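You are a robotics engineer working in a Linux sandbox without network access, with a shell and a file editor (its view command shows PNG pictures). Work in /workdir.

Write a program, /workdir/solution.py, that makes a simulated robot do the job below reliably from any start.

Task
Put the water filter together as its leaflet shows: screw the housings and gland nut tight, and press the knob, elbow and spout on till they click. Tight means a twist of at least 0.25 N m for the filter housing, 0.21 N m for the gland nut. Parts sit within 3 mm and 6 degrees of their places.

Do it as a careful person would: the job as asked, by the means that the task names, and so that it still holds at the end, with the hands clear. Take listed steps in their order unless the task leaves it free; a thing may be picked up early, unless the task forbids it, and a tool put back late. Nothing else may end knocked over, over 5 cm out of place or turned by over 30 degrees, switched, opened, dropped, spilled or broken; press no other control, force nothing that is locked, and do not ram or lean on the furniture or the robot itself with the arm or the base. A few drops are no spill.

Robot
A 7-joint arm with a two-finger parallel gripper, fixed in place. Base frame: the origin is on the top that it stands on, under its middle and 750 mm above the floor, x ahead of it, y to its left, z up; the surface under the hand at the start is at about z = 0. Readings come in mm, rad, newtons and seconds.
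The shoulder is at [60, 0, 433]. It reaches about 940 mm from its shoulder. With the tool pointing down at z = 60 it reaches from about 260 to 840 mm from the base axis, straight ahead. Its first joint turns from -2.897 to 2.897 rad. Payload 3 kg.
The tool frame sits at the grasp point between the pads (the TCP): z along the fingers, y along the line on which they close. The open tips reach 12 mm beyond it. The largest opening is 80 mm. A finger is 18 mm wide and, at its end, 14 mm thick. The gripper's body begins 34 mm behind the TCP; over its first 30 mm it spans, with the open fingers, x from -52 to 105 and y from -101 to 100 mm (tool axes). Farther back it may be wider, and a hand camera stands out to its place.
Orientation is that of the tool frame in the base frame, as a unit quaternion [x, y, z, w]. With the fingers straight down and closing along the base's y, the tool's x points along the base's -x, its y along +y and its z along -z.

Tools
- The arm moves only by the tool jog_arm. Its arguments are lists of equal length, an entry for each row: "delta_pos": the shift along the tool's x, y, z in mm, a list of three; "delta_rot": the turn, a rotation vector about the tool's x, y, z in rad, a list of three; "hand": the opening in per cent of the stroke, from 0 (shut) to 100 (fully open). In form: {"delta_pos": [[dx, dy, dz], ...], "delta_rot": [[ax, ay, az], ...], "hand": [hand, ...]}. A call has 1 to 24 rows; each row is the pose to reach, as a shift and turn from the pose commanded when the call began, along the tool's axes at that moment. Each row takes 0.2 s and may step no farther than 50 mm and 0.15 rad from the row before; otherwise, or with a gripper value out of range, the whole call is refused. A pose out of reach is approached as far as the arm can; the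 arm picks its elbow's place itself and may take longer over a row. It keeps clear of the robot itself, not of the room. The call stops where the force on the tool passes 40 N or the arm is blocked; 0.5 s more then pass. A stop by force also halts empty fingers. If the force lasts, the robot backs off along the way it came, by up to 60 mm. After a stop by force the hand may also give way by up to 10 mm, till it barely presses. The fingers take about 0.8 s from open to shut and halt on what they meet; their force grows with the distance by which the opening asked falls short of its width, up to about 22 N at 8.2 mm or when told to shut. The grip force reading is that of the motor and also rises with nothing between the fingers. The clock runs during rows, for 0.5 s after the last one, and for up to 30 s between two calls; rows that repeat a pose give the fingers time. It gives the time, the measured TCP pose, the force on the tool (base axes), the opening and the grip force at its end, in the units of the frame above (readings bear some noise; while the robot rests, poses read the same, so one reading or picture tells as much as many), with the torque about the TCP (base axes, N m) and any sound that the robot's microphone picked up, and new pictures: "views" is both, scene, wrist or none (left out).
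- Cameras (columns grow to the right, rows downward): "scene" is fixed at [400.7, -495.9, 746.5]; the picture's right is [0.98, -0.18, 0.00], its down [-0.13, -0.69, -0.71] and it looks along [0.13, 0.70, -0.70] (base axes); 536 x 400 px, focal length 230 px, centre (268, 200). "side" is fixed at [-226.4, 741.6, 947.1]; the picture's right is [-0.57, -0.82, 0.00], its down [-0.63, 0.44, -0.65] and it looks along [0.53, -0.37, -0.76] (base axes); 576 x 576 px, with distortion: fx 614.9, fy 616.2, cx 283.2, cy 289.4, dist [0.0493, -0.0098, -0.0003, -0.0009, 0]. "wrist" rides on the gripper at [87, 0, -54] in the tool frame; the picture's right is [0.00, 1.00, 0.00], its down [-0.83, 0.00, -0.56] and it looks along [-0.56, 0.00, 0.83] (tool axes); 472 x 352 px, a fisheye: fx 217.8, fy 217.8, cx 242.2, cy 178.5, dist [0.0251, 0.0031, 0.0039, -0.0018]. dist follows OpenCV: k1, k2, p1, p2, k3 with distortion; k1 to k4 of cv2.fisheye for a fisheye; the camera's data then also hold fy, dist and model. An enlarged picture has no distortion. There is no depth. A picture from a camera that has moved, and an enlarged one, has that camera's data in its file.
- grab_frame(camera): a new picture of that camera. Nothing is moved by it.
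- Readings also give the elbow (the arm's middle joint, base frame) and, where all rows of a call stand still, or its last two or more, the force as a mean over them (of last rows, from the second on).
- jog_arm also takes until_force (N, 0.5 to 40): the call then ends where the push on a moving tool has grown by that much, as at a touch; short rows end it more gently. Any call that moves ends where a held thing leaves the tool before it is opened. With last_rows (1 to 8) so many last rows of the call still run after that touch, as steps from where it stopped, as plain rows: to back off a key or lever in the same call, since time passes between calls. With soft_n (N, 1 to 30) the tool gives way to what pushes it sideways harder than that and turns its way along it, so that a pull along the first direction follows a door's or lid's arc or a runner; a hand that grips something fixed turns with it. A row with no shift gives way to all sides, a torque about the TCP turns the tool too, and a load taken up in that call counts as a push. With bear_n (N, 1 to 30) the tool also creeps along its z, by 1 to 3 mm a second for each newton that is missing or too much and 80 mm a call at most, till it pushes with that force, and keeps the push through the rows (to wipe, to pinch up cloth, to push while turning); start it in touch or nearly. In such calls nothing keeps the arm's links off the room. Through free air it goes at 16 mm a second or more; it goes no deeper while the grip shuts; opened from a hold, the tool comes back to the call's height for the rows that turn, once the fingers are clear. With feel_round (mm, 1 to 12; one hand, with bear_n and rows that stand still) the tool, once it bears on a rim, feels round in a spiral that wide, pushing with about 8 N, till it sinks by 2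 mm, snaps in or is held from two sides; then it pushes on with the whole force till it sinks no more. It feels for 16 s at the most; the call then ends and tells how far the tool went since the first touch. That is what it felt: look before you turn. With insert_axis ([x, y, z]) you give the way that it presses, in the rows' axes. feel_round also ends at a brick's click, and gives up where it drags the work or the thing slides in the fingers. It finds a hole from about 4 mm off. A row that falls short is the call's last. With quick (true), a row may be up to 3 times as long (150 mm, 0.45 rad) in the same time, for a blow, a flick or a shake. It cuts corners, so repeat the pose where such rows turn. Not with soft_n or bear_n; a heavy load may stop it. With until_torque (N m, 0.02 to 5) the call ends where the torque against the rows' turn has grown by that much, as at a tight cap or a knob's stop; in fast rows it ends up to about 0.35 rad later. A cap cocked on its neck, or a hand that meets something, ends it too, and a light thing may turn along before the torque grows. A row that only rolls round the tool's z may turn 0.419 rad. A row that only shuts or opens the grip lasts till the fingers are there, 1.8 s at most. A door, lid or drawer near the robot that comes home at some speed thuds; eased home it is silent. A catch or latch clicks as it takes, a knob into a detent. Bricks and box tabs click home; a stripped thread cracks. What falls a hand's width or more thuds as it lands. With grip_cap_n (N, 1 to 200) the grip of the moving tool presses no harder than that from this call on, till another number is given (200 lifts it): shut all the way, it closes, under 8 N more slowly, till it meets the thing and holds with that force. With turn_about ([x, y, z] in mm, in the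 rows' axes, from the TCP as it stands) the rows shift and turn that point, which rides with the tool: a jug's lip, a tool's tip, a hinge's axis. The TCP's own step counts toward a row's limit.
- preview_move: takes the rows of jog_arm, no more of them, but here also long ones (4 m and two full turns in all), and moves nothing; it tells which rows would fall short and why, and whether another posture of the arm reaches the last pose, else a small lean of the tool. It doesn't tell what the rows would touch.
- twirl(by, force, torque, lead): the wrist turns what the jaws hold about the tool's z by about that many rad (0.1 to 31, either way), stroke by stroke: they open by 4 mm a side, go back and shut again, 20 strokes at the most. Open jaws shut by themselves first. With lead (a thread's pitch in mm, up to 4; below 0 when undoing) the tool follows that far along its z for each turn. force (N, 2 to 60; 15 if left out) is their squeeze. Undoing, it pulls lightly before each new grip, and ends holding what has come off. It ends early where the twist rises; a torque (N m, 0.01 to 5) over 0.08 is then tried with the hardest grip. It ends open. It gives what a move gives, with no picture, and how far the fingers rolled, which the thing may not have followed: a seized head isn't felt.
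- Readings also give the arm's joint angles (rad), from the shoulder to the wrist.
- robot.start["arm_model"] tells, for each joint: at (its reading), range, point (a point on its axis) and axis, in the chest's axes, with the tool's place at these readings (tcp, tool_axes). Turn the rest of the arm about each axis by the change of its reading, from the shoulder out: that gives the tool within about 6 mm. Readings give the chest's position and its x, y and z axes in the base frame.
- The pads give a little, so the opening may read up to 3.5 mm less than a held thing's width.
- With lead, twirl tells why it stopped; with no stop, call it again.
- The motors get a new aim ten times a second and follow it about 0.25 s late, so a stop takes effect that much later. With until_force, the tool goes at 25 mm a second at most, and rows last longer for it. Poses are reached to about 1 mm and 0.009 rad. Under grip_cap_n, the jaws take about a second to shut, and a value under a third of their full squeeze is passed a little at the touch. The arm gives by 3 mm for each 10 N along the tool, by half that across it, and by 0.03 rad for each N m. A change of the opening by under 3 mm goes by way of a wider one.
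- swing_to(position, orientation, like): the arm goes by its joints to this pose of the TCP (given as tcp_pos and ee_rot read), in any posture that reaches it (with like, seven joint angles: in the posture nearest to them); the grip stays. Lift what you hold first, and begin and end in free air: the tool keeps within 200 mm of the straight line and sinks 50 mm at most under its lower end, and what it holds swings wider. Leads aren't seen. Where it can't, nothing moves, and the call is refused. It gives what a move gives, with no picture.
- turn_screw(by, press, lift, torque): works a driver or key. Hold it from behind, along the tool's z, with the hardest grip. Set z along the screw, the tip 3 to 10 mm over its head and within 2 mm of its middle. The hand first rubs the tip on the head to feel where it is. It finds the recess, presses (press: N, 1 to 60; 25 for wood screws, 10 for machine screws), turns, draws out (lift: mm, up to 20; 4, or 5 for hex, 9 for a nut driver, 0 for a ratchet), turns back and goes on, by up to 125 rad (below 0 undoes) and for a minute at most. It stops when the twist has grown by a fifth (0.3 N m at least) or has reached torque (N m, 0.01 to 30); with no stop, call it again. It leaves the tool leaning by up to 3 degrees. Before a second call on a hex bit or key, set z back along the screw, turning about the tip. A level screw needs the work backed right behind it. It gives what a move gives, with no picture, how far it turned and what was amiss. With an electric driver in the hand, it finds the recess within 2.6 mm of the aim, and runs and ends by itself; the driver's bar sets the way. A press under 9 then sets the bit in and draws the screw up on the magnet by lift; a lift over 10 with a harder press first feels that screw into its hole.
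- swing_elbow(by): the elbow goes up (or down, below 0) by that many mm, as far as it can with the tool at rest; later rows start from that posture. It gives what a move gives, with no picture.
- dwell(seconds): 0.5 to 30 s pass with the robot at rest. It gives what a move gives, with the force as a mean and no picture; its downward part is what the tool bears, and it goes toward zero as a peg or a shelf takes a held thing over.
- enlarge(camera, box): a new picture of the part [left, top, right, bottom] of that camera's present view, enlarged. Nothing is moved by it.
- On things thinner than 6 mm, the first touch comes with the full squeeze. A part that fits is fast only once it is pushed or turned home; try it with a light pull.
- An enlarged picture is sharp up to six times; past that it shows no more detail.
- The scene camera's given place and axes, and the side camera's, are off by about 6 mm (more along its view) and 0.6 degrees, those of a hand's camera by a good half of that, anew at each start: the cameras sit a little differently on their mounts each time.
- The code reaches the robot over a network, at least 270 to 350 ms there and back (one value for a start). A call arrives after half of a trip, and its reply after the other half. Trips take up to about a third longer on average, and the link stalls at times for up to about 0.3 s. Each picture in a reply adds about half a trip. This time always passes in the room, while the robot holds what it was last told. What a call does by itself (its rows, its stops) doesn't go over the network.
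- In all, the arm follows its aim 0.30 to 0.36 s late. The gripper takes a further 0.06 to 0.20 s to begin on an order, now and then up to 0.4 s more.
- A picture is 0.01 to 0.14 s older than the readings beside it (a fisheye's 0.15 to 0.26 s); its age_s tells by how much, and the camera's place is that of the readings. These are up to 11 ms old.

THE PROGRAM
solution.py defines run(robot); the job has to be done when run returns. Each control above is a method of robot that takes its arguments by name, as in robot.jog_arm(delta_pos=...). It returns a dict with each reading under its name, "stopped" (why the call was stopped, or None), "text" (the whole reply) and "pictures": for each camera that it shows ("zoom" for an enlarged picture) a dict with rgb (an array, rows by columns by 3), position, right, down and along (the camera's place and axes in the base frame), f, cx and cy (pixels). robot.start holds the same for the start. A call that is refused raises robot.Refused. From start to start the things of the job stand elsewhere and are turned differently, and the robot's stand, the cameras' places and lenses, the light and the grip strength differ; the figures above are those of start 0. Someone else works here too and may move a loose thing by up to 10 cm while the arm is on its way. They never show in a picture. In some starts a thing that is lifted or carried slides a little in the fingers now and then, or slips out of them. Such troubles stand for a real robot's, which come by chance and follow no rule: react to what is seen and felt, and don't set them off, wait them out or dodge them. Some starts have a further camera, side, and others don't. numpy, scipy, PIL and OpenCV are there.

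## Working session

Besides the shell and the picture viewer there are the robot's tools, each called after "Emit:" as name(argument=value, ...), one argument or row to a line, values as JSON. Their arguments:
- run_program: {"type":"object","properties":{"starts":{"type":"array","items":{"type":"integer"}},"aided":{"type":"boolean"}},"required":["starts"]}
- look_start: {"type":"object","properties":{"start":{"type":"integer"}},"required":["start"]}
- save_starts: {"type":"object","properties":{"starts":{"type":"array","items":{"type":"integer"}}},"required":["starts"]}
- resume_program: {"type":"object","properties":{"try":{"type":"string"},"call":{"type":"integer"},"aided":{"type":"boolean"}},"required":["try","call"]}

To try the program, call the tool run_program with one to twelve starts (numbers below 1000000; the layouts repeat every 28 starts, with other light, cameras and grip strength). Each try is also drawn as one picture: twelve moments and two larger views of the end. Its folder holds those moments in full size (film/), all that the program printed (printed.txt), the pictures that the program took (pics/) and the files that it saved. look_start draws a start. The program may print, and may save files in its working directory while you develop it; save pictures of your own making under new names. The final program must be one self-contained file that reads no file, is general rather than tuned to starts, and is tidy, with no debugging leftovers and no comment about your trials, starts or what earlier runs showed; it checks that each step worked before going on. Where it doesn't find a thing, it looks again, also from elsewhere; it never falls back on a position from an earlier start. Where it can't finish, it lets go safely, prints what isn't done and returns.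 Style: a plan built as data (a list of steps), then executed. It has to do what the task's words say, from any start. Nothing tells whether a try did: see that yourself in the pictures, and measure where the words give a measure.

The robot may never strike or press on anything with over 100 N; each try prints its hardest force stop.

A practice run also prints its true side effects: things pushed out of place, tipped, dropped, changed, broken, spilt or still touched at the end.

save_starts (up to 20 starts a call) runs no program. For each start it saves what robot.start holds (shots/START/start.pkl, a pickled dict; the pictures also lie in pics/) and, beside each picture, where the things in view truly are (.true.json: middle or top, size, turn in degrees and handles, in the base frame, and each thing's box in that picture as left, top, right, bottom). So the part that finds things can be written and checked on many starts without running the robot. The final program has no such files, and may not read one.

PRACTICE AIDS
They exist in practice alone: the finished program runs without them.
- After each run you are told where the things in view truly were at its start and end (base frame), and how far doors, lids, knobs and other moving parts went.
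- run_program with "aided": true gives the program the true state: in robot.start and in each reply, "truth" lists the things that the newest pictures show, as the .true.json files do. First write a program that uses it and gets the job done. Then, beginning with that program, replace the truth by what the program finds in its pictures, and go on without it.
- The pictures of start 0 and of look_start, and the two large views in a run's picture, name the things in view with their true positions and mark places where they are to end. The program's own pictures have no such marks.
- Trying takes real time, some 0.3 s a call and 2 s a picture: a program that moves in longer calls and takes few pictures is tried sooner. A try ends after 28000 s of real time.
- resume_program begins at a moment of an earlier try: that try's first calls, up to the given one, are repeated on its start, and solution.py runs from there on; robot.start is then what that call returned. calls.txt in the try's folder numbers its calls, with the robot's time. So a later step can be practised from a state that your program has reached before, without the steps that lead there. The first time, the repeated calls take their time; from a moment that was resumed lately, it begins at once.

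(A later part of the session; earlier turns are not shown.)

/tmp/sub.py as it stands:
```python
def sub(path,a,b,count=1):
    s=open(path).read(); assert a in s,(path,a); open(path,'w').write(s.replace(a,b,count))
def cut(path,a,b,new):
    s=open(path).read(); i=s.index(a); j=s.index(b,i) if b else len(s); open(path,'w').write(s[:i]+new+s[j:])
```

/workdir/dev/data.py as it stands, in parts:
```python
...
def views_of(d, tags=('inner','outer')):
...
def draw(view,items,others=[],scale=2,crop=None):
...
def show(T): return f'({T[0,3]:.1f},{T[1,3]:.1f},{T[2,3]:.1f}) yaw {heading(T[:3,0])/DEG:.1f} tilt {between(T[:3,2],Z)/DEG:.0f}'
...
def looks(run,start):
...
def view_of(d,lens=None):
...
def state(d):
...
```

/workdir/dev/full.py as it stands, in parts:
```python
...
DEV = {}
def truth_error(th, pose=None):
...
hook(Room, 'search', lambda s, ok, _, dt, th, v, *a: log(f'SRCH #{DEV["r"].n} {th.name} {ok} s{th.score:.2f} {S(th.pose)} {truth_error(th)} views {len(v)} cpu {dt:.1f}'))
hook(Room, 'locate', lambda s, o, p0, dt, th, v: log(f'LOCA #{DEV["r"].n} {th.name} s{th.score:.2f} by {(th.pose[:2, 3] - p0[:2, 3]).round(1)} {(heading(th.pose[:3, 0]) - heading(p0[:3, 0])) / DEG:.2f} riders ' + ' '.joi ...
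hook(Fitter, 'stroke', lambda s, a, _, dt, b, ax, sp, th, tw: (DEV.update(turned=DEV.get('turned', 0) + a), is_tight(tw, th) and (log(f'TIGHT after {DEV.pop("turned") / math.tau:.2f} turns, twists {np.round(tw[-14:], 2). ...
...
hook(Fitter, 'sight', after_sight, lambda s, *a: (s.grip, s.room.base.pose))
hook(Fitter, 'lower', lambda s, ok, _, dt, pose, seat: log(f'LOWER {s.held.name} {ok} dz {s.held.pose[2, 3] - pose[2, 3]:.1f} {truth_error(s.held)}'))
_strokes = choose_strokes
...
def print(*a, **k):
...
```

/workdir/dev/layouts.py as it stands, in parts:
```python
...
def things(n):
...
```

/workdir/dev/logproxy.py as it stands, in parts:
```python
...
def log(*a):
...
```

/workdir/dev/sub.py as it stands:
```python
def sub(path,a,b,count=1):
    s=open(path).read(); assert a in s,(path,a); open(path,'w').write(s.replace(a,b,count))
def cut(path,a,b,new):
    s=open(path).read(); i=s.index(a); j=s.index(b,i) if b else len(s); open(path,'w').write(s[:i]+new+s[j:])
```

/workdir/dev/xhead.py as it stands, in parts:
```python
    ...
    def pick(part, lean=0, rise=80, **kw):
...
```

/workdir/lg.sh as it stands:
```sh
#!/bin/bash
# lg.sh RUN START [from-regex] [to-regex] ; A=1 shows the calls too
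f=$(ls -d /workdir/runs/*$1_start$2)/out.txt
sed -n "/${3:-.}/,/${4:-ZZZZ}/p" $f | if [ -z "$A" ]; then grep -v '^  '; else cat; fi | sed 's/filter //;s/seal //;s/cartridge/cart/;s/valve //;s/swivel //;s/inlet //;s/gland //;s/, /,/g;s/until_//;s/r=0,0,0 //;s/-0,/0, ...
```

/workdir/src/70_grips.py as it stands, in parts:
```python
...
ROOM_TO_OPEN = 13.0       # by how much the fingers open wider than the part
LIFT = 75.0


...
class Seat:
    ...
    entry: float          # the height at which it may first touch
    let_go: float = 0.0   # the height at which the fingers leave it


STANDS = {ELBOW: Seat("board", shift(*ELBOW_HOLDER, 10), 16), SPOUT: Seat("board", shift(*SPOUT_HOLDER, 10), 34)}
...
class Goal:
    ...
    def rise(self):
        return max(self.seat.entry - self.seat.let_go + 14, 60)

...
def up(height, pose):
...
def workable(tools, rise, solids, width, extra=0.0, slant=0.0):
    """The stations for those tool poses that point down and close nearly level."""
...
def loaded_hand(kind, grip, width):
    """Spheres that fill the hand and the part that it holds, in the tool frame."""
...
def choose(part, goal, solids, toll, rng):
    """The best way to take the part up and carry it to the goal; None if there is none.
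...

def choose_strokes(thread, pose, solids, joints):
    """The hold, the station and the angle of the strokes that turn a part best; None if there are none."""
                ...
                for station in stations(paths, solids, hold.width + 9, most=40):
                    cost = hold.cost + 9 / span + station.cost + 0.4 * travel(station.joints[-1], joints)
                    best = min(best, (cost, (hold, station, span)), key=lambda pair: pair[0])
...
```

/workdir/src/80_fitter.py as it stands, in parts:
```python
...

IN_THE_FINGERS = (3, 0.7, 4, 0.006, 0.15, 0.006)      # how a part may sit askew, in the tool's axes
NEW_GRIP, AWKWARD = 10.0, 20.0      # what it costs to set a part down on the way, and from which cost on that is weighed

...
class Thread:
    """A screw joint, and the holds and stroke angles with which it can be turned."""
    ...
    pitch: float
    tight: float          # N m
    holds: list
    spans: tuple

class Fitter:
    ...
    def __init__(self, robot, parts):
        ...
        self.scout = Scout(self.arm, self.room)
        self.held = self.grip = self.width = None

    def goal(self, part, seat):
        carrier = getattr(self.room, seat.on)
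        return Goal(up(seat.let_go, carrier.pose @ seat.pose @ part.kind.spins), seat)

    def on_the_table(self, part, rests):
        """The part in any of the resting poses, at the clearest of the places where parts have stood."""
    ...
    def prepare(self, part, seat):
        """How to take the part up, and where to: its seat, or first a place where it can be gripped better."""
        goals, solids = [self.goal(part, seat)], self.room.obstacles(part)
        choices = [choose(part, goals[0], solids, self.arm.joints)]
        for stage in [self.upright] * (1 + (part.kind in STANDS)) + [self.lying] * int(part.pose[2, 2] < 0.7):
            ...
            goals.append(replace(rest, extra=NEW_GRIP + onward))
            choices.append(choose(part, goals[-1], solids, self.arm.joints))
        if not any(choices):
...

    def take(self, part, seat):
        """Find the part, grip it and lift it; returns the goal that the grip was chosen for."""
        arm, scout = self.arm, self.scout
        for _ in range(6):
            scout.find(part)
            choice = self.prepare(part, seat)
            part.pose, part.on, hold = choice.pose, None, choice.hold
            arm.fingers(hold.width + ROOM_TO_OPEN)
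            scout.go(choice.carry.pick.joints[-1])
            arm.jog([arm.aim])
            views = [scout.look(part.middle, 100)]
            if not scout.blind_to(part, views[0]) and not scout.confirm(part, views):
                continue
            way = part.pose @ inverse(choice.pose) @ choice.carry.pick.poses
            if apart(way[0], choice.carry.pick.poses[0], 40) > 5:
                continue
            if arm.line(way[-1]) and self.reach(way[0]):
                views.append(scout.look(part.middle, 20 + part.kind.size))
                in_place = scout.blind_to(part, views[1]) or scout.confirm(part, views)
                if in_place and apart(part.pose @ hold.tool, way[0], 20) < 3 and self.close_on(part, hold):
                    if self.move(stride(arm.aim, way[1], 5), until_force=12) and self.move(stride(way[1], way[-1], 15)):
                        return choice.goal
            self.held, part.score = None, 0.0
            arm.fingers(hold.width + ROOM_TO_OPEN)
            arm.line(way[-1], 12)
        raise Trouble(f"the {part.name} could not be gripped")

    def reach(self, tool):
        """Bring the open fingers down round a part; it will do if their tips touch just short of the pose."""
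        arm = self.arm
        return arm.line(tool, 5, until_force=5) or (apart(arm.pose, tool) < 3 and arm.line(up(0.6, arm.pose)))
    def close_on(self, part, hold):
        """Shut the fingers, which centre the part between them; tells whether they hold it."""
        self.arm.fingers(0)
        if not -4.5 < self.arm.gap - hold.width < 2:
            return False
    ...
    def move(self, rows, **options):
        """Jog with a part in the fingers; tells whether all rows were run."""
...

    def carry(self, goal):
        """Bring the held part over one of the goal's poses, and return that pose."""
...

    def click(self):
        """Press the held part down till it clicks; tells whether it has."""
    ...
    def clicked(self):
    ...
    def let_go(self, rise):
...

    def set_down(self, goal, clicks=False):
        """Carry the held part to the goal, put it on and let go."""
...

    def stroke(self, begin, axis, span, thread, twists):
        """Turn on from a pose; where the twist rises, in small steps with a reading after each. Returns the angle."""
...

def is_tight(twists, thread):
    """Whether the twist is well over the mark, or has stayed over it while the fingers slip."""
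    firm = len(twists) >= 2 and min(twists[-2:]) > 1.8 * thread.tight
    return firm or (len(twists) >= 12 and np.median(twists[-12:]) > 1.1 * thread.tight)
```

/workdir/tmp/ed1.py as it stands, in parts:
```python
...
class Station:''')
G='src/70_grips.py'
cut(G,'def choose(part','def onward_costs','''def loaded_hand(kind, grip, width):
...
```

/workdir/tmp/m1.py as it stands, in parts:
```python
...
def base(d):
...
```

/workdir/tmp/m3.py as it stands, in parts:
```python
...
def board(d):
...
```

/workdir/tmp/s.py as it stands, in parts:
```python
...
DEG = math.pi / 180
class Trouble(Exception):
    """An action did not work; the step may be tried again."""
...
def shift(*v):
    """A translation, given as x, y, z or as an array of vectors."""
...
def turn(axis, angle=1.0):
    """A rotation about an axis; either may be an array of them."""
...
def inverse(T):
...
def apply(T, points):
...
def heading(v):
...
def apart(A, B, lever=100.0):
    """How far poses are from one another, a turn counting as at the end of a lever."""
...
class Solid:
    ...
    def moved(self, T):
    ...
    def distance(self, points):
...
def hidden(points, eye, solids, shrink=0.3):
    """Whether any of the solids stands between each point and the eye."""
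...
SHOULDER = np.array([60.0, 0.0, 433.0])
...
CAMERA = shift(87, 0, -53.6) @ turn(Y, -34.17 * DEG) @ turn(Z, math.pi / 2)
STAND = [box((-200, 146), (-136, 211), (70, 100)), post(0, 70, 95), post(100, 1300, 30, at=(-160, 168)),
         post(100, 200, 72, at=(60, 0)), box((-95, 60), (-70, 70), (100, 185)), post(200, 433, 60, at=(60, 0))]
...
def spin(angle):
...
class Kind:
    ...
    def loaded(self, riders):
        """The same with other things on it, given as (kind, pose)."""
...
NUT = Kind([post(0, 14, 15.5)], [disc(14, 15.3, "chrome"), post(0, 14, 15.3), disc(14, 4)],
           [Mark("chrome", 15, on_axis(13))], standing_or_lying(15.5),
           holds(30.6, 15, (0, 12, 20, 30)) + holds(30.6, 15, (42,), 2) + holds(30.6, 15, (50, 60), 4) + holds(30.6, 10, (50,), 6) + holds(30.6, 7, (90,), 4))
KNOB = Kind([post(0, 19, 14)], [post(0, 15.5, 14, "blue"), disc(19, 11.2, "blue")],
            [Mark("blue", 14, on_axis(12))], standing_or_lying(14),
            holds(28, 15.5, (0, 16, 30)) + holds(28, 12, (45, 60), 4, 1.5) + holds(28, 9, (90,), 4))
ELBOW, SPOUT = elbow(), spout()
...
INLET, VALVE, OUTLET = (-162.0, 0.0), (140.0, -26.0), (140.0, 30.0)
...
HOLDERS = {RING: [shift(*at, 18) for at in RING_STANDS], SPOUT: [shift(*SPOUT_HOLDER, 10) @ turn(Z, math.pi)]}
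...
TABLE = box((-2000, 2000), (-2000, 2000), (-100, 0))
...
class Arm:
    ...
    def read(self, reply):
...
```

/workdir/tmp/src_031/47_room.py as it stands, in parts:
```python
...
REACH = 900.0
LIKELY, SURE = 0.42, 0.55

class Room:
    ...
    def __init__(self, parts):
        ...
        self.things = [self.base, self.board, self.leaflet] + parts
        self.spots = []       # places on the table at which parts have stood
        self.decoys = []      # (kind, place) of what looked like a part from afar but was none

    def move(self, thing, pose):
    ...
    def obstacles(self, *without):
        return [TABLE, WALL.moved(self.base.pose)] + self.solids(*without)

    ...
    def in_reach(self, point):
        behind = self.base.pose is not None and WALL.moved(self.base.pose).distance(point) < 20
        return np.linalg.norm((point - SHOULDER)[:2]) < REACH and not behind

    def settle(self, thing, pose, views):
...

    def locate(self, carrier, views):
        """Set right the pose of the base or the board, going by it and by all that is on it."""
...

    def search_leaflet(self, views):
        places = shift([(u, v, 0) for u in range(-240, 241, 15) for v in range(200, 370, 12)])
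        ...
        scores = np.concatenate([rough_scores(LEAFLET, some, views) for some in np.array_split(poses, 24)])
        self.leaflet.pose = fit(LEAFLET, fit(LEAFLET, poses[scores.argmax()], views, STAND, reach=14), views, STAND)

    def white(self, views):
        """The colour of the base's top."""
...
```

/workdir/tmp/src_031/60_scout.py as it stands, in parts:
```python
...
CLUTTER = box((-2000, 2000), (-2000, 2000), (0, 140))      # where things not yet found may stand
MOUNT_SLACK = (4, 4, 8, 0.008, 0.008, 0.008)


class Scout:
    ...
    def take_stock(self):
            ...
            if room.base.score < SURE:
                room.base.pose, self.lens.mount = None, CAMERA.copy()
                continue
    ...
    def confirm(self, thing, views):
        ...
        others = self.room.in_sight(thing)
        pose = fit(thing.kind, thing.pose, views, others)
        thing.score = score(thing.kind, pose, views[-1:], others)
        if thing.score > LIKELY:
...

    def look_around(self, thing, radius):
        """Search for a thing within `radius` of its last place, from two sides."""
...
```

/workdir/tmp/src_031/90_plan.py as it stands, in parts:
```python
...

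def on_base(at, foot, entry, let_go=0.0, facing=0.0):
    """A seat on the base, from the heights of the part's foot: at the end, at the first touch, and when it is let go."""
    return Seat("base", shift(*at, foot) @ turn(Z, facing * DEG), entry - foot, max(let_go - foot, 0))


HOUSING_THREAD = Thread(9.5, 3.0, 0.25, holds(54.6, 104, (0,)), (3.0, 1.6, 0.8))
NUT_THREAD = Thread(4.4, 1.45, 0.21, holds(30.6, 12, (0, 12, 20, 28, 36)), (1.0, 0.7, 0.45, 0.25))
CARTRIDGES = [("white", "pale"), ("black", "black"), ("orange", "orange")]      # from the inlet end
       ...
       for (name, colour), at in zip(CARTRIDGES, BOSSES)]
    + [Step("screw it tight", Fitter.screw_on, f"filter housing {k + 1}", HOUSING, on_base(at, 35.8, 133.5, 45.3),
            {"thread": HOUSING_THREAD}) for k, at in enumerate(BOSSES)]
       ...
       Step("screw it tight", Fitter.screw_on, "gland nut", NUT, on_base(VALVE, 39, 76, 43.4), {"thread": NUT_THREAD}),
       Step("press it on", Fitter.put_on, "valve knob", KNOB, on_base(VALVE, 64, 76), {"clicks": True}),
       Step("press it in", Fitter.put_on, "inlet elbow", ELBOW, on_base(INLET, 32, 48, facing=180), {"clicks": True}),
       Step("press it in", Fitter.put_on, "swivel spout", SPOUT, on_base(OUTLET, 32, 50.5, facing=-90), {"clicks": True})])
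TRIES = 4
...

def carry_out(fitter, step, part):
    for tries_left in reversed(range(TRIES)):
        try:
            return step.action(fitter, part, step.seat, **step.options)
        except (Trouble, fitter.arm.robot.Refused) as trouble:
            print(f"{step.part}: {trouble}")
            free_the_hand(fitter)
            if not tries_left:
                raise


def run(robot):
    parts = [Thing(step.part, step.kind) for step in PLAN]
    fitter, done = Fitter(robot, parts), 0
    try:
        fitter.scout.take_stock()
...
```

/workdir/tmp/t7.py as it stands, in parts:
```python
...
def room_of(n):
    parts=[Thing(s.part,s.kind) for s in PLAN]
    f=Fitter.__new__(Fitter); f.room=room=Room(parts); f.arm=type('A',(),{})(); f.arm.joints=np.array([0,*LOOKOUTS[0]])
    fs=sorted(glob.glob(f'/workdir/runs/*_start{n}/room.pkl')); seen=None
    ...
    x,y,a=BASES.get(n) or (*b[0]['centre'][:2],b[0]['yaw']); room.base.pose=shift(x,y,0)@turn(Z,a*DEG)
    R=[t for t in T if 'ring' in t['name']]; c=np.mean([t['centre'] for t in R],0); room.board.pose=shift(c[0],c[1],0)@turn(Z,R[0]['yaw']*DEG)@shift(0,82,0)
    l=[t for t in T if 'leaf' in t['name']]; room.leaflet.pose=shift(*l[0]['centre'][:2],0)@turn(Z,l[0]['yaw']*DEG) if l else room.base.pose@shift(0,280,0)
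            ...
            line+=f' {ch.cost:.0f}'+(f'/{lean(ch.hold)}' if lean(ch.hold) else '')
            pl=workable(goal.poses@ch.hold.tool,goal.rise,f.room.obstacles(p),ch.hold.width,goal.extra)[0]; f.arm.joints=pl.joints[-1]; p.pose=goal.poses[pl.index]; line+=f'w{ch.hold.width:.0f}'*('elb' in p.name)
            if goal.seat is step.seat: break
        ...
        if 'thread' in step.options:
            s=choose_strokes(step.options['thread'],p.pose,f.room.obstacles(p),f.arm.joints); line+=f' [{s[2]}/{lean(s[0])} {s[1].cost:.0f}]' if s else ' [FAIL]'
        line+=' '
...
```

```bash
cd /workdir && grep -h "^LOCA" runs/031_*/out.txt | grep -o " s0\.[0-9]*" | sort | uniq -c | awk '{printf "%s:%s ", $2,$1}'; echo; cat > tmp/e1.py <<'EOF'
import sys; sys.path.insert(0,'dev')
from sub import *
F='src/80_fitter.py'
sub(F,'''IN_THE_FINGERS = (3, 0.7, 4, 0.006, 0.15, 0.006)      # how a part may sit askew, in the tool's axes
''','''SLID, UNMOVED = (1e-3, 1e-3, 3, 1e-5, 1e-5, 1e-5), (0.1, 0.1, 0.1, 1e-5, 1e-5, 1e-5)
PECKS = [(0, 0), (2.2, 0), (-2.2, 0), (4.4, 0), (-4.4, 0), (0, 2), (0, -2), (6.6, 0), (-6.6, 0),
         (2.5, 2.2), (-2.5, 2.2), (2.5, -2.2), (-2.5, -2.2), (9, 0), (-9, 0)]      # along the pads, and across them
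FULL_SQUEEZE = 200
''')
sub(F,'''    tight: float          # N m
''','''    tight: float          # N m
    squeeze: float        # N
''')
sub(F,'''        self.held = self.grip = self.width = None
''','''        self.held = self.grip = self.width = None
        self.shunned = []     # postures from which the present step has gone wrong

    def toll(self, joints):
        """What it costs to bring the empty hand to a posture."""
        return 0.4 * travel(joints, self.arm.joints) + 6 * sum(travel(joints, other) < 0.7 for other in self.shunned)
''')
sub(F,'choices = [choose(part, goals[0], solids, self.arm.joints)]','choices = [choose(part, goals[0], solids, self.toll, self.scout.rng)]')
sub(F,'choices.append(choose(part, goals[-1], solids, self.arm.joints))','choices.append(choose(part, goals[-1], solids, self.toll, self.scout.rng))')
s=open(F).read()
a=s.index('    def take(self'); b=s.index('    def reach(self')
s=s[:a]+'''    def take(self, part, seat):
        """Find the part, grip it and lift it; returns the choice that was made for it."""
        arm, scout = self.arm, self.scout
        for _ in range(6):
            scout.find(part)
            choice = self.prepare(part, seat)
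            part.pose, part.on, hold, pick = choice.pose, None, choice.hold, choice.carry.pick
            arm.fingers(hold.width + ROOM_TO_OPEN)
            scout.go(pick.joints[-1])
            arm.jog([arm.aim])
            views = [scout.look(part.middle, 100)]
            if not scout.blind_to(part, views[0]) and not scout.confirm(part, views):
                continue
            way = part.pose @ inverse(choice.pose) @ pick.poses
            if apart(way[0], pick.poses[0], 40) > 5:
                continue
            if arm.line(way[-1]) and self.reach(way[0]):
                views.append(scout.look(part.middle, 20 + part.kind.size))
                in_place = scout.blind_to(part, views[1]) or scout.confirm(part, views)
                if in_place and apart(part.pose @ hold.tool, way[0], 20) < 3 and self.close_on(part, hold):
                    if self.move(stride(arm.aim, way[1], 5), until_force=12) and self.move(stride(way[1], way[-1], 15)):
                        return choice
                    self.move(stride(arm.aim, way[0], 4), until_force=4)
            self.held, part.score = None, 0.0
            self.shunned.append(pick.joints[-1])
            arm.fingers(hold.width + ROOM_TO_OPEN)
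            arm.line(way[-1], 12)
        raise Trouble(f"the {part.name} could not be gripped")

'''+s[b:]
s=s.replace('''        self.arm.fingers(0)
''','''        self.arm.jog([self.arm.aim], [0], grip_cap_n=FULL_SQUEEZE)
''')
a=s.index('    def carry(self'); b=s.index('    def click(self')
s=s[:a]+'''    def plan_carry(self, goal):
        """A carry from the present posture to the goal; None if there is none."""
        arm, solids = self.arm, self.room.obstacles(self.held)
        here, balls = Station(0, arm.pose[None], arm.joints[None], 0.0), loaded_hand(self.held.kind, self.grip, self.width)
        places = workable(goal.poses @ self.grip, goal.rise, solids, self.width, goal.extra)
        ends = np.reshape([place.joints[-1] for place in places], (-1, 7))
        tries = unlike(ends, travel(ends, arm.joints) + [place.cost for place in places], 10)
        return next(filter(None, (carrying([here], places[k], solids, balls, self.scout.rng) for k in tries)), None)

    def bring(self, goal, carry):
        """Bring the held part over one of the goal's poses, and return that pose."""
        for _ in range(2):
            carry = carry or self.plan_carry(goal)
            if carry and self.move(stride(self.arm.aim, carry.rows[0]) + list(carry.rows[1:])):
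                return goal.poses[carry.place.index]
            carry = None
        raise Trouble(f"the {self.held.name} could not be carried to its place")

    def notice_slide(self, view):
        """See whether the held part has slid down between the fingers."""
        part, tool, others = self.held, self.arm.pose, self.room.in_sight(self.held)

        def merit(pose):
            return score(part.kind, pose, [view], others, ignore=tool[:3, 1])

        unmoved = max(merit(part.pose), merit(fit(part.kind, part.pose, [view], others, UNMOVED, 1.5)))
        slid = max((fit(part.kind, up(-depth, part.pose), [view], others, SLID, 3) for depth in range(1, 22, 4)), key=merit)
        if merit(slid) > 1.33 * unmoved + 0.02 and abs(slid[2, 3] - part.pose[2, 3]) > 2:
            part.pose, self.grip = slid, inverse(slid) @ tool

    def sight(self, pose, seat):
        """From just above, see where the seat is and how the part sits in the fingers; returns the part's goal."""
        arm, part = self.arm, self.held
        hover = up(seat.entry - seat.let_go + HOVER, pose @ self.grip)
        if not self.move(stride(arm.aim, hover, 12) + [hover], until_force=5):
            self.move([up(8, arm.aim)] * 2)
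        view = self.scout.look(part.pose[:3, 3], 150)
        self.notice_slide(view)
        if seat.on:
            carrier = getattr(self.room, seat.on)
            pose = inverse(carrier.pose) @ pose
            self.room.locate(carrier, [view])
            pose = carrier.pose @ pose
        return pose

    def lower(self, pose, seat):
        """Lower the held part to a pose; where it stays on a rim, try again a little aside. Tells whether it is there."""
        arm, tool = self.arm, pose @ self.grip
        level = spin(heading(tool[:3, 1]) - math.pi / 2)
        self.move(stride(arm.aim, up(seat.entry - seat.let_go + 12, tool), 4))
        for aside in PECKS if seat.on else PECKS[:1]:
            end = shift(level @ (*aside, -1 if seat.let_go else -3)) @ tool
            if any(aside):
                self.move([up(3.5, arm.aim)])
                if not self.move(stride(arm.aim, up(arm.aim[2, 3] - end[2, 3], end), 4), until_force=6):
                    return False
            for force, enough in ((4, 2.8), (8, seat.play)):
                self.move(stride(arm.aim, end, 2.5), until_force=force)
                height = arm.pose[2, 3] - tool[2, 3]
                if height < enough or self.clicked() or not seat.on:
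                    return True
                if height > 9:
                    break
        return False

'''+s[b:]
a=s.index('    def set_down(self'); b=s.index('    def stroke(self')
s=s[:a]+'''    def set_down(self, goal, carry=None, clicks=False):
        """Carry the held part to the goal, put it on and let go."""
        arm, part, seat = self.arm, self.held, goal.seat
        pose = self.bring(goal, carry)
        for _ in range(2):
            pose = self.sight(pose, seat)
            arm.sounds.clear()
            if self.lower(pose, seat) and (not clicks or self.click()):
                self.let_go(goal.rise)
                part.pose, part.score, part.on = pose, 1.0, getattr(self.room, seat.on, None)
                return
            self.move(stride(arm.aim, up(seat.entry - seat.let_go + HOVER - part.pose[2, 3] + pose[2, 3], arm.aim), 4))
        raise Trouble(f"the {part.name} would not go on")

    def check(self, part, seat, height=0.0):
        """See that the part sits on its seat, or that much above it."""
        room, scout = self.room, self.scout
        part.on, view = None, scout.look(part.middle, 150)
        scout.locate(room.base, view)
        part.pose = place = up(height, room.base.pose @ seat.pose)

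        def sits():
            ends = np.outer((0, 2), part.kind.middle)
            return np.linalg.norm(apply(part.pose, ends) - apply(place, ends), axis=-1).max() < 3

        if not (scout.confirm(part, [view]) and sits() or scout.inspect(part) and sits()):
            raise Trouble(f"the {part.name} does not sit as it should")
        part.pose, part.on = place, room.base

    def deliver(self, part, seat, clicks=False):
        """Bring a part to its seat, setting it down for a new grip on the way where that is needed."""
        for _ in range(6):
            choice = self.take(part, seat)
            self.set_down(choice.goal, choice.carry, clicks and choice.goal.seat is seat)
            if choice.goal.seat is seat:
                return
        raise Trouble(f"no grip on the {part.name} suits its seat")

    def put_on(self, part, seat):
        self.deliver(part, seat)
        self.check(part, seat)

    def press_on(self, part, seat):
        self.deliver(part, seat, clicks=True)
        self.scout.locate(self.room.base, self.scout.look(part.middle, 150))
        if not self.clicked():
            part.score = 0.0
            raise Trouble(f"the {part.name} came loose again")

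    def screw_on(self, part, seat, thread):
        """Put a part on its thread unless it is there, and turn it tight."""
        if part.on is not self.room.base:
            self.deliver(part, seat)
            self.check(part, seat, thread.length)
        self.tighten(part, seat, thread)

    def tighten(self, part, seat, thread):
        """Turn a part clockwise, stroke by stroke, till it is tight."""
        arm, place = self.arm, self.room.base.pose @ seat.pose
        strokes = choose_strokes(thread, place, self.room.obstacles(part), self.toll)
        if not strokes:
            raise Trouble(f"there is no room to turn the {part.name}")
        hold, station, span = strokes
        opening, height, twists = hold.width + 9, part.pose[2, 3] - place[2, 3], []
        arm.fingers(opening)
        self.scout.go(station.joints[-1])
        self.shunned.append(station.joints[-1])
        if not self.reach(up(height, station.poses[6])):
            raise Trouble(f"the fingers met something beside the {part.name}")
        while not is_tight(twists, thread):
            if height < -1.5 * thread.pitch:
                raise Trouble(f"the {part.name} does not get tight")
            begin = up(max(height, 0), station.poses[6])
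            rows = [arm.aim] + stride(arm.aim, begin) + [begin] * 3
            arm.jog(rows, [opening] * (len(rows) - 1) + [0], grip_cap_n=thread.squeeze)
            if abs(arm.gap - hold.width) > 5:
                raise Trouble(f"the fingers have lost the {part.name}")
            height -= self.stroke(begin, place[:3, 3], span, thread, twists) * thread.pitch / math.tau
            part.pose = up(max(height, 0), place)
        if height > 1.2 * thread.pitch:
            raise Trouble(f"the {part.name} sticks on its thread")
        part.pose = place
        arm.fingers(opening)
        arm.line(up(LIFT, arm.aim), 12, rest=1)
        self.scout.locate(self.room.base, self.scout.look(part.middle, 150))

'''+s[b:]
a=s.index('def is_tight(')
s=s[:a]+'''def is_tight(twists, thread):
    """Whether the twist is far over the mark, or has been over it time and again while the fingers slip."""
    shares = np.array(twists[-12:]) / thread.tight
    return (shares[-1:] > 2.4).any() or (shares[-2:] > 1.8).sum() == 2 or (shares > 1.2).sum() >= 6
'''
open(F,'w').write(s)

G='src/70_grips.py'
sub(G,'LIFT = 75.0\n','LIFT, HOVER = 75.0, 19.0\n')
sub(G,'''    let_go: float = 0.0   # the height at which the fingers leave it
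''','''    let_go: float = 0.0   # the height at which the fingers leave it
    play: float = 4.5     # how far short of that it may seem to stop
''')
sub(G,'self.seat.entry - self.seat.let_go + 14, 60','self.seat.entry - self.seat.let_go + HOVER, 60')
sub(G,'def choose_strokes(thread, pose, solids, joints):','def choose_strokes(thread, pose, solids, toll):')
sub(G,'0.4 * travel(station.joints[-1], joints)','toll(station.joints[-1])')

P='src/90_plan.py'
sub(P,'def on_base(at, foot, entry, let_go=0.0, facing=0.0):','def on_base(at, foot, entry, let_go=0.0, facing=0.0, play=4.5):')
sub(P,'max(let_go - foot, 0))','max(let_go - foot, 0), play)')
sub(P,'Thread(9.5, 3.0, 0.25, ','Thread(9.5, 3.0, 0.25, 16, ')
sub(P,'Thread(4.4, 1.45, 0.21, ','Thread(4.4, 1.45, 0.21, 32, ')
sub(P,'on_base(at, 35.8, 133.5, 45.3)','on_base(at, 35.8, 133.5, 45.3, play=2.8)')
s=open(P).read()
s=s.replace('Fitter.put_on, "valve knob", KNOB, on_base(VALVE, 64, 76), {"clicks": True})','Fitter.press_on, "valve knob", KNOB, on_base(VALVE, 64, 76))')
s=s.replace('Fitter.put_on, "inlet elbow", ELBOW, on_base(INLET, 32, 48, facing=180), {"clicks": True})','Fitter.press_on, "inlet elbow", ELBOW, on_base(INLET, 32, 48, facing=180))')
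s=s.replace('Fitter.put_on, "swivel spout", SPOUT, on_base(OUTLET, 32, 50.5, facing=-90), {"clicks": True})','Fitter.press_on, "swivel spout", SPOUT, on_base(OUTLET, 32, 50.5, facing=-90))')
a=s.index('def carry_out('); b=s.index('def run(')
s=s[:a]+'''def carry_out(fitter, step, part):
    """Do a step; after a trouble, look at the base and the board anew and try again."""
    fitter.shunned.clear()
    for tried in range(1, TRIES + 1):
        try:
            for carrier in (fitter.room.base, fitter.room.board) if tried > 1 else ():
                fitter.scout.track_down(carrier)
            return step.action(fitter, part, step.seat, **step.options)
        except (Trouble, fitter.arm.robot.Refused) as trouble:
            print(f"{step.part}: {trouble}")
            free_the_hand(fitter)
    raise Trouble(f"the {step.part} has been tried {TRIES} times")


'''+s[b:]
open(P,'w').write(s)

R='src/47_room.py'
sub(R,'''        self.spots = []       # places on the table at which parts have stood
        self.decoys = []      # (kind, place) of what looked like a part from afar but was none
''','''        self.walls = []
        self.spots = []       # places on the table at which parts have stood
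''')
sub(R,'[TABLE, WALL.moved(self.base.pose)] + self.solids(*without)','[TABLE] + self.walls + self.solids(*without)')
sub(R,'''        behind = self.base.pose is not None and WALL.moved(self.base.pose).distance(point) < 20
        return np.linalg.norm((point - SHOULDER)[:2]) < REACH and not behind
''','''        return np.linalg.norm((point - SHOULDER)[:2]) < REACH and all(wall.distance(point) > 20 for wall in self.walls)
''')
s=open(R).read()
a=s.index('    def locate(self'); b=s.index('    def search_leaflet(')
s=s[:a]+'''    def locate(self, carrier, views, widely=False):
        """Set right the pose of the base or the board, going by it and by all that is on it."""
        riders = [part for part in self.parts if part.on is carrier]
        kind = carrier.kind.loaded([(part.kind, inverse(carrier.pose) @ part.pose) for part in riders])
        others, starts = self.in_sight(carrier, *riders), [carrier.pose]
        if widely:
            places = shift([(x, y, 0) for x in range(-100, 101, 10) for y in range(-100, 101, 10)])
            poses = (carrier.pose @ places[:, None] @ turn(Z, np.arange(-25, 26, 5) * DEG)).reshape(-1, 4, 4)
            scores = np.concatenate([rough_scores(kind, some, views) for some in np.array_split(poses, 100)])
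            starts += [fit(kind, pose, views, others, reach=10) for pose in poses[np.argsort(-scores)[:5]]]
        fits = [fit(kind, fit(kind, pose, views, others, NEARBY), views, others, NEARBY, 2.5) for pose in starts]
        scores = [score(kind, pose, views, others) - 0.08 * (k > 0) for k, pose in enumerate(fits)]
        carrier.score = max(scores)
        self.move(carrier, fits[np.argmax(scores)])

    def free(self, thing, pose, decoys):
        """Whether the place is not another part's, the leaflet's or a decoy's."""
        middle = apply(pose, thing.kind.middle)
        rivals = [solid for other in self.parts if other is not thing for solid in other.solids()]
        return thing not in self.parts or (all(solid.distance(middle) > 0 for solid in rivals)
                                           and all(solid.distance(middle) > 8 for solid in self.leaflet.solids())
                                           and all(np.linalg.norm(middle - place) > 25 for place in decoys))

    def search(self, thing, views, within=None, decoys=()):
        """Put the thing at its most likely place in the pictures; tells whether there is one."""
        def best(poses):
            fits = [self.settle(thing, pose, views) for pose in [pose for pose in poses if self.free(thing, pose, decoys)][:8]]
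            return max((pair for pair in fits if pair[0] > LIKELY and self.free(thing, pair[1], decoys)),
                       key=lambda pair: pair[0], default=None)

        holders = [] if self.board.pose is None else [self.board.pose @ pose for pose in HOLDERS.get(thing.kind, [])]
        found = best(holders) or best([thing.pose] * (thing.pose is not None) + guesses(
            thing.kind, views, self.in_sight(thing), self.floors(thing), within or self.in_reach))
        thing.score = found[0] if found else 0.0
        if found:
            self.move(thing, found[1])
        return bool(found)

'''+s[b:]
s=s.replace('''        self.leaflet.pose = fit(LEAFLET, fit(LEAFLET, poses[scores.argmax()], views, STAND, reach=14), views, STAND)
''','''        self.leaflet.pose = fit(LEAFLET, fit(LEAFLET, poses[scores.argmax()], views, STAND, reach=14), views, STAND)
        self.walls = [WALL.moved(self.base.pose)]
''')
s=s.replace('LIKELY, SURE = 0.42, 0.55','LOST, LIKELY, SURE = 0.15, 0.42, 0.55')
open(R,'w').write(s)

S='src/60_scout.py'
s=open(S).read()
s=s.replace('room.base.pose, self.lens.mount = None, CAMERA.copy()','room.base.pose, room.walls, self.lens.mount = None, [], CAMERA.copy()')
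s=s.replace('pose = fit(thing.kind, thing.pose, views, others)\n','pose = fit(thing.kind, thing.pose, views, others, IN_PLACE)\n')
s=s.replace('''MOUNT_SLACK = (4, 4, 8, 0.008, 0.008, 0.008)
''','''MOUNT_SLACK = (4, 4, 8, 0.008, 0.008, 0.008)
DEMANDS = (0.68, 0.68, 0.66, 0.58, LIKELY)      # the score that a part needs from close by, round by round of a search
''')
a=s.index('    def look_around(self')
s=s[:a]+'''    def views_of(self, place, radius):
        """Pictures from two sides of what is within `radius` of a place."""
        views = []
        for _ in range(2):
            if self.visit(place, 250 + 0.55 * radius, earlier=views):
                views.append(self.look(place, radius))
        return views

    def inspect(self, part):
        """Search for a part close to its last place; tells whether it is there."""
        place, radius = part.middle, 35 + part.kind.size
        return self.room.search(part, self.views_of(place, radius), near(place, radius))

    def find(self, part):
        """Make sure of a part whose place is in doubt: look where it was, then around there, then everywhere.
        What does not look right from close by is passed over, unless nothing better turns up."""
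        last, seen, decoys = None if part.pose is None else part.middle, [], []

        def candidates(number):
            if number == 0:
                yield
                return
            views, within = (self.views_of(last, 200), near(last, 200)) if number == 1 else (self.survey(number), None)
            for _ in range(3):
                if self.room.search(part, views, within, decoys):
                    yield

        for number in range(2 * (last is None), len(DEMANDS)) if part.score <= SURE else ():
            for _ in candidates(number):
                decoys.append(part.middle)
                self.inspect(part)
                seen.append((part.score, part.pose))
                if part.score > DEMANDS[number]:
                    break
            merit, pose = max(seen, key=lambda pair: pair[0], default=(0.0, None))
            if merit > DEMANDS[number]:
                part.pose, part.score = pose, 1.0
                break
            part.score = 0.0
        if part.score <= SURE:
            part.pose = None
            raise Trouble(f"the {part.name} is nowhere to be seen")

    def track_down(self, carrier):
        """Find the base or the board anew, though it may have been moved."""
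        self.room.locate(carrier, self.views_of(carrier.middle, 220), widely=True)

    def locate(self, carrier, view):
        """Set right the pose of the base or the board from a picture, and go in search of it if it is not there."""
        self.room.locate(carrier, [view])
        if carrier.score < LOST:
            self.track_down(carrier)


def near(place, radius):
    return lambda point: np.linalg.norm((point - place)[:2]) < 1.15 * radius
'''
open(S,'w').write(s)
EOF
python3 tmp/e1.py && ./build.sh
```

```text
s0.19:1 s0.20:1 s0.22:1 s0.26:4 s0.27:4 s0.28:3 s0.29:3 s0.30:3 s0.31:2 s0.32:1 s0.33:1 s0.34:9 s0.35:10 s0.36:4 s0.37:2 s0.38:3 s0.39:5 s0.40:7 s0.41:11 s0.42:12 s0.43:10 s0.44:12 s0.45:4 s0.46:1 s0.47:2 s0.48:4 s0.49:12 s0.50:11 s0.51:12 s0.52:8 s0.53:7 s0.54:13 s0.55:12 s0.56:14 s0.57:10 s0.58:11 s0.59:8 s0.60:8 s0.61:9 s0.62:9 s0.63:4 s0.64:7 s0.65:7 s0.66:7 s0.67:4 s0.69:3 s0.70:4 s0.71:1 
1802 solution.py
```

```bash
cd /workdir && grep -h "^END" runs/031_*/out.txt; cat > tmp/e2.py <<'EOF'
import sys; sys.path.insert(0,'dev')
from sub import *
S='src/60_scout.py'
s=open(S).read()
a=s.index('    def find(self'); b=s.index('    def track_down(')
s=s[:a]+'''    def find(self, part):
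        """Make sure of a part whose place is in doubt: look where it was, then around there, then everywhere.
        What does not look right from close by is passed over, unless nothing better turns up."""
        if part.score > SURE:
            return
        last, decoys, seen = None if part.pose is None else part.middle, [], [(0.0, None)]

        def examine():
            decoys.append(part.middle)
            seen.append((min(part.score, LIKELY), part.pose))
            self.inspect(part)
            seen.append((part.score, part.pose))
            seen.sort(key=lambda pair: -pair[0])

        for number in range(0 if last is not None else 2, len(DEMANDS)):
            if number == 0:
                examine()
            else:
                views, within = (self.views_of(last, 200), near(last, 200)) if number == 1 else (self.survey(number), None)
                for _ in range(3):
                    if seen[0][0] <= DEMANDS[number] and self.room.search(part, views, within, decoys):
                        examine()
            if seen[0][0] > DEMANDS[number]:
                part.pose, part.score = seen[0][1], 1.0
                return
        part.pose, part.score = None, 0.0
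        raise Trouble(f"the {part.name} is nowhere to be seen")

'''+s[b:]
s=s.replace('(0.68, 0.68, 0.66, 0.58, LIKELY)','(0.68, 0.68, 0.66, 0.58, 0.4)')
open(S,'w').write(s)
D='dev/full.py'
sub(D,"lambda s, o, p0, dt, th, v: log(f'LOCA #{DEV[\"r\"].n} {th.name} s","lambda s, o, p0, dt, th, v, **k: log(f'LOCA #{DEV[\"r\"].n} {th.name} {k or \"\"} s")
sub(D,"lambda s, th, v: th.pose)","lambda s, th, v, **k: th.pose)")
sub(D,"def carry_out(fitter, step, part):\n","def carry_out(fitter, step, part):\n    if DEV.get('only') and not any(k in step.part for k in DEV['only']): return\n")
sub(D,"lambda s, ok, _, dt, pose, seat: log(f'LOWER {s.held.name} {ok} dz {s.held.pose[2, 3] - pose[2, 3]:.1f} {truth_error(s.held)}'))","lambda s, ok, n0, dt, pose, seat: log(f'LOWER {s.held.name} {ok} calls {DEV[\"r\"].n - n0} d {(s.held.pose[:3, 3] - pose[:3, 3]).round(1)} {truth_error(s.held)}'), lambda *a: DEV['r'].n)")
T='tmp/t7.py'
sub(T,"f.arm.joints=np.array([0,*LOOKOUTS[0]])","f.arm.joints=np.array([0,*LOOKOUTS[0]]); f.shunned=[]; f.scout=type('S',(),{'rng':np.random.default_rng(0)})()")
sub(T,"    R=[t for t in T if 'ring'","    room.walls=[WALL.moved(room.base.pose)]\n    R=[t for t in T if 'ring'")
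sub(T,"pl=workable(goal.poses@ch.hold.tool,goal.rise,f.room.obstacles(p),ch.hold.width,goal.extra)[0];","pl=ch.carry.place;")
sub(T,"f.room.obstacles(p),f.arm.joints)","f.room.obstacles(p),f.toll)")
EOF
python3 tmp/e2.py && ./build.sh && (timeout 560 python3 tmp/t7.py 12 9 0 > tmp/o1.txt & timeout 560 python3 tmp/t7.py 4 10 3 > tmp/o2.txt; wait; cat tmp/o1.txt tmp/o2.txt)
```

```text
END t1030 cpu 38
END t1080 cpu 57
END t1838 cpu 95
END t1586 cpu 53
END t1176 cpu 42
END t1630 cpu 82
END t1696 cpu 73
END t694 cpu 52
1800 solution.py
12: rin 10 rin 11 rin 12 whi 4 bla 5 ora 7 hou 7/15 [3.0/0 1] hou 6 [3.0/0 2] hou 6 [3.0/0 3] spi 11/16 nut 12 [0.45/36 9] kno 12/16 elb 54/90w33> 27/65w33 spo 11  19s
9: rin 9 rin 8 rin 9 whi 8 bla 9 ora 9 hou 12/15 [1.6/0 5] hou 21/15 [0.8/0 6] hou 20/15 [0.8/0 7] spi 13 nut 13 [0.45/36 9] kno 12/16 elb 89/90w33> 63/45w33> 36/35w33> 12/35w16 spo 14  33s
0: rin 8 rin 8 rin 8 whi 5 bla 13/15 ora 7 hou 5 [3.0/0 2] hou 6 [3.0/0 3] hou 9/15 [1.6/0 5] spi 11 nut 22/42 [0.45/36 10] kno 19/30 elb 52/45w33> 12/25w16 spo 11/15  19s
4: rin 9 rin 8 rin 8 whi 7 bla 9 ora 8 hou 11/15 [0.8/0 5] hou 11/15 [1.6/0 5] hou 13/15 [1.6/0 6] spi 12 nut 17/30 [0.25/36 8] kno 13/16 elb FAIL spo 12/15  15s
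10: rin 8 rin 9 rin 9 whi 8 bla 9 ora 9 hou 8/15 [1.6/0 5] hou 21/15 [1.6/0 7] hou 11/15 [1.6/0 6] spi 10 nut 18/20 [1.0/36 6] kno 9 elb 83/90w40> 45/45w33> 15/25w16 spo 10  33s
3: rin 14/15 rin 20/30 rin 24/30 whi 5 bla 5 ora 6 hou 4 [3.0/0 1] hou 5 [3.0/0 2] hou 7 [3.0/0 3] spi 9 nut 11/12 [1.0/12 8] kno 11 elb 53/90w40> 27/65w33 spo 11  16s
```

```bash
cd /workdir && sed -i 's/    room.spots=d\[.spots.\]; return room,by/    room.walls=[WALL.moved(room.base.pose)] if room.base.pose is not None else []\n    room.spots=d["spots"]; return room,by/' dev/data.py && ./lg.sh 031 0 "STEP gland" | head -20; ./lg.sh 031 16 "STEP valve knob" | head -14; ./lg.sh 031 0 . "STEP" | grep -i "nut"; python3 - <<'EOF'
import sys; sys.path.insert(0,'dev')
from data import *
for n in (1,4,10,15,21,0,9,12,16,24): print(n,[ (t['centre'],t['tilt'],t['yaw']) for t in things(n) if 'elbow' in t['name']])
EOF
```

```text
STEP nut #389 t976 cpu 36
SRCH #398 nut True s0.58 (455.4,473.4,0.0 y0 t0.0) err [365.4,616.4,0.0] tilt 0 views 2 cpu 0.1
PRINT nut: the hand cannot get at the gland nut
SRCH #407 nut True s0.62 (455.9,474.3,-0.0 y0 t0.0) err [365.9,617.3,-0.0] tilt 0 views 2 cpu 0.1
PRINT nut: the hand cannot get at the gland nut
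SRCH #416 nut True s0.62 (455.9,473.9,-0.0 y0 t0.0) err [365.9,616.9,-0.0] tilt 0 views 2 cpu 0.1
PRINT nut: the hand cannot get at the gland nut
SRCH #425 nut True s0.61 (455.9,474.1,-0.0 y0 t0.0) err [365.9,617.1,-0.0] tilt 0 views 2 cpu 0.1
PRINT nut: the hand cannot get at the gland nut
PRINT Stopped: the hand cannot get at the nut
PRINT Not done: nut,screw it tight
PRINT Not done: knob,press it on
PRINT Not done: elbow,press it in
PRINT Not done: spout,press it in
END t1030 cpu 38
FINAL ring [63.8  0.  34. ] 0 330
FINAL white cart [-100.2    0.3   91. ] 0 286
FINAL ring [-101.2    0.3   34. ] 0 0
FINAL black cart [-18.2   0.1  91. ] 0 44
FINAL ring [-17.2   0.1  34. ] 0 40
STEP knob #516 t1274 cpu 44
SRCH #526 knob True s0.60 (178.1,-318.5,3.9 y-0 t15.1) err [1.8,1.6,-1.4] tilt 86 views 2 cpu 0.1
PREP knob at (178.1,-318.5,3.9 y-0 t15.1) err [1.8,1.6,-1.4] tilt 86 cost 15 lean 0 w28 to base cpu 0
CONF #531 knob True s1.00 moved 1.5 (177.1,-321.6,3.9 y-142 t15.1) err [1.5,0.1,-1.4] tilt 86
PREP knob at (177.1,-321.6,3.9 y-142 t15.1) err [1.5,0.1,-1.4] tilt 86 cost 29 lean 16 w28 to base cpu 0
CONF #535 knob True s1.00 moved 1.3 (178.2,-319.0,3.9 y-91 t15.1) err [1.9,1.4,-1.4] tilt 86
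PRINT knob: the hand cannot get at the valve knob
SRCH #545 knob True s0.64 (176.3,-317.0,5.0 y-89 t10.3) err [1.2,1.8,-0.2] tilt 86 views 2 cpu 0.1
PREP knob at (176.3,-317.0,5.0 y-89 t10.3) err [1.2,1.8,-0.2] tilt 86 cost 10 lean 0 w28 to base cpu 0
CONF #550 knob True s1.00 moved 1.5 (178.1,-319.4,5.0 y-120 t10.3) err [2.5,1.0,-0.2] tilt 86
PREP knob at (178.1,-319.4,5.0 y-120 t10.3) err [2.5,1.0,-0.2] tilt 86 cost 10 lean 0 w28 to base cpu 0
CONF #554 knob True s1.00 moved 0.5 (177.0,-321.0,5.0 y-132 t10.3) err [2.5,0.5,-0.2] tilt 86
PREP knob at (177.0,-321.0,5.0 y-132 t10.3) err [2.5,0.5,-0.2] tilt 86 cost 11 lean 16 w28 to base cpu 0
CONF #558 knob True s1.00 moved 0.9 (177.2,-319.9,5.0 y-121 t10.3) err [2.0,1.2,-0.2] tilt 86
SRCH #50 nut True s0.64 (455.4,471.9,-0.0 y0 t0.0) err [365.4,614.9,-0.0] tilt 0 views 20 cpu 0.9
STEP nut #389 t976 cpu 36
SRCH #398 nut True s0.58 (455.4,473.4,0.0 y0 t0.0) err [365.4,616.4,0.0] tilt 0 views 2 cpu 0.1
PRINT nut: the hand cannot get at the gland nut
SRCH #407 nut True s0.62 (455.9,474.3,-0.0 y0 t0.0) err [365.9,617.3,-0.0] tilt 0 views 2 cpu 0.1
PRINT nut: the hand cannot get at the gland nut
SRCH #416 nut True s0.62 (455.9,473.9,-0.0 y0 t0.0) err [365.9,616.9,-0.0] tilt 0 views 2 cpu 0.1
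PRINT nut: the hand cannot get at the gland nut
SRCH #425 nut True s0.61 (455.9,474.1,-0.0 y0 t0.0) err [365.9,617.1,-0.0] tilt 0 views 2 cpu 0.1
PRINT nut: the hand cannot get at the gland nut
PRINT Stopped: the hand cannot get at the nut
PRINT Not done: nut,screw it tight
FINAL nut [ 402.5 -174.6    7. ] 0 167
1 [([750.0, 148.0, 11.0], 104, 102.0)]
4 [([115.0, -488.0, 13.0], 86, 123.0)]
10 [([-79.0, -492.0, 12.0], 90, -170.0)]
15 [([137.0, -355.0, 20.0], 124, 108.0)]
21 [([-63.0, -480.0, 12.0], 105, -79.0)]
0 [([378.0, -60.0, 18.0], 90, -39.0)]
9 [([482.0, -249.0, 8.0], 90, 151.0)]
12 [([257.0, -126.0, 8.0], 90, -95.0)]
16 [([380.0, -289.0, 8.0], 90, -36.0)]
24 [([250.0, -542.0, 8.0], 90, -162.0)]
```

```bash
cd /workdir && cat > tmp/t15.py <<'EOF'
import sys; sys.path.insert(0,'dev')
from data import *
L=looks('031',0); ns=sorted(L); print(ns[:30])
d=L[398]; room,by=state(d); lens=Lens(*d['lens'])
V=[view_of(L[n],lens) for n in ns[:20]]
room,by=state(L[ns[24]]); p=by['gland nut']; p.pose=None
dec=[]
for i in range(4):
    ok=room.search(p,V,None,dec); print(ok,p.score,show(p.pose)); dec.append(p.middle); p.pose=None
c=np.array([90,-143,14.]); ims=[]
for v in V:
    if v.shows(c,-20): print(v.project(c), hidden(c[None],v.eye,room.in_sight(p))); ims.append(draw(v,[(NUT,shift(90,-143,0))],[],1))
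cv2.imwrite('tmp/a.png',np.hstack(ims)[...,::-1])
L=looks('031',16); ns=[n for n in sorted(L) if n<=526][-2:]; room,by=state(L[526]); lens=Lens(*L[526]['lens']); V=[view_of(L[n],lens) for n in ns]; p=by['valve knob']
print(show(p.pose)); print(room.search(p,V,near(p.middle,50)),p.score,show(p.pose),p.middle,[t['centre'] for t in L[526]['truth'] if 'knob' in t['name']])
cv2.imwrite('tmp/b.png',np.hstack([draw(v,[(KNOB,p.pose)],[],1) for v in V])[...,::-1])
EOF
python3 tmp/t15.py && python3 mont.py tmp/c.png 1 1 tmp/a.png tmp/b.png
```

```text
[4, 5, 7, 8, 10, 11, 13, 14, 16, 17, 19, 20, 22, 23, 25, 26, 28, 29, 31, 32, 38, 42, 46, 50, 55, 58, 64, 69, 75, 78]
True 0.8087665808740324 (88.6,-144.5,-0.8) yaw -0.1 tilt 7
True 0.6357918951001278 (279.4,832.2,15.5) yaw -17.7 tilt 90
True 0.5766615744089255 (200.6,785.1,15.5) yaw -14.4 tilt 90
True 0.5654855954555955 (278.0,776.9,-0.0) yaw 0.0 tilt 0
(array([327.22, 487.5 ]), np.float64(1.1232798156978543)) [False]
(array([279.72, 455.16]), np.float64(1.1131954541351279)) [False]
(array([222.17, 445.71]), np.float64(1.109749653198853)) [False]
(array([165.83, 462.33]), np.float64(1.114747873886332)) [False]
(175.5,-315.8,3.2) yaw 1.1 tilt 20
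True 0.674069217916819 (168.5,-323.6,14.2) yaw 125.4 tilt 96 [ 175.79 -318.42   13.15] [[174.0, -320.0, 14.0]]
```

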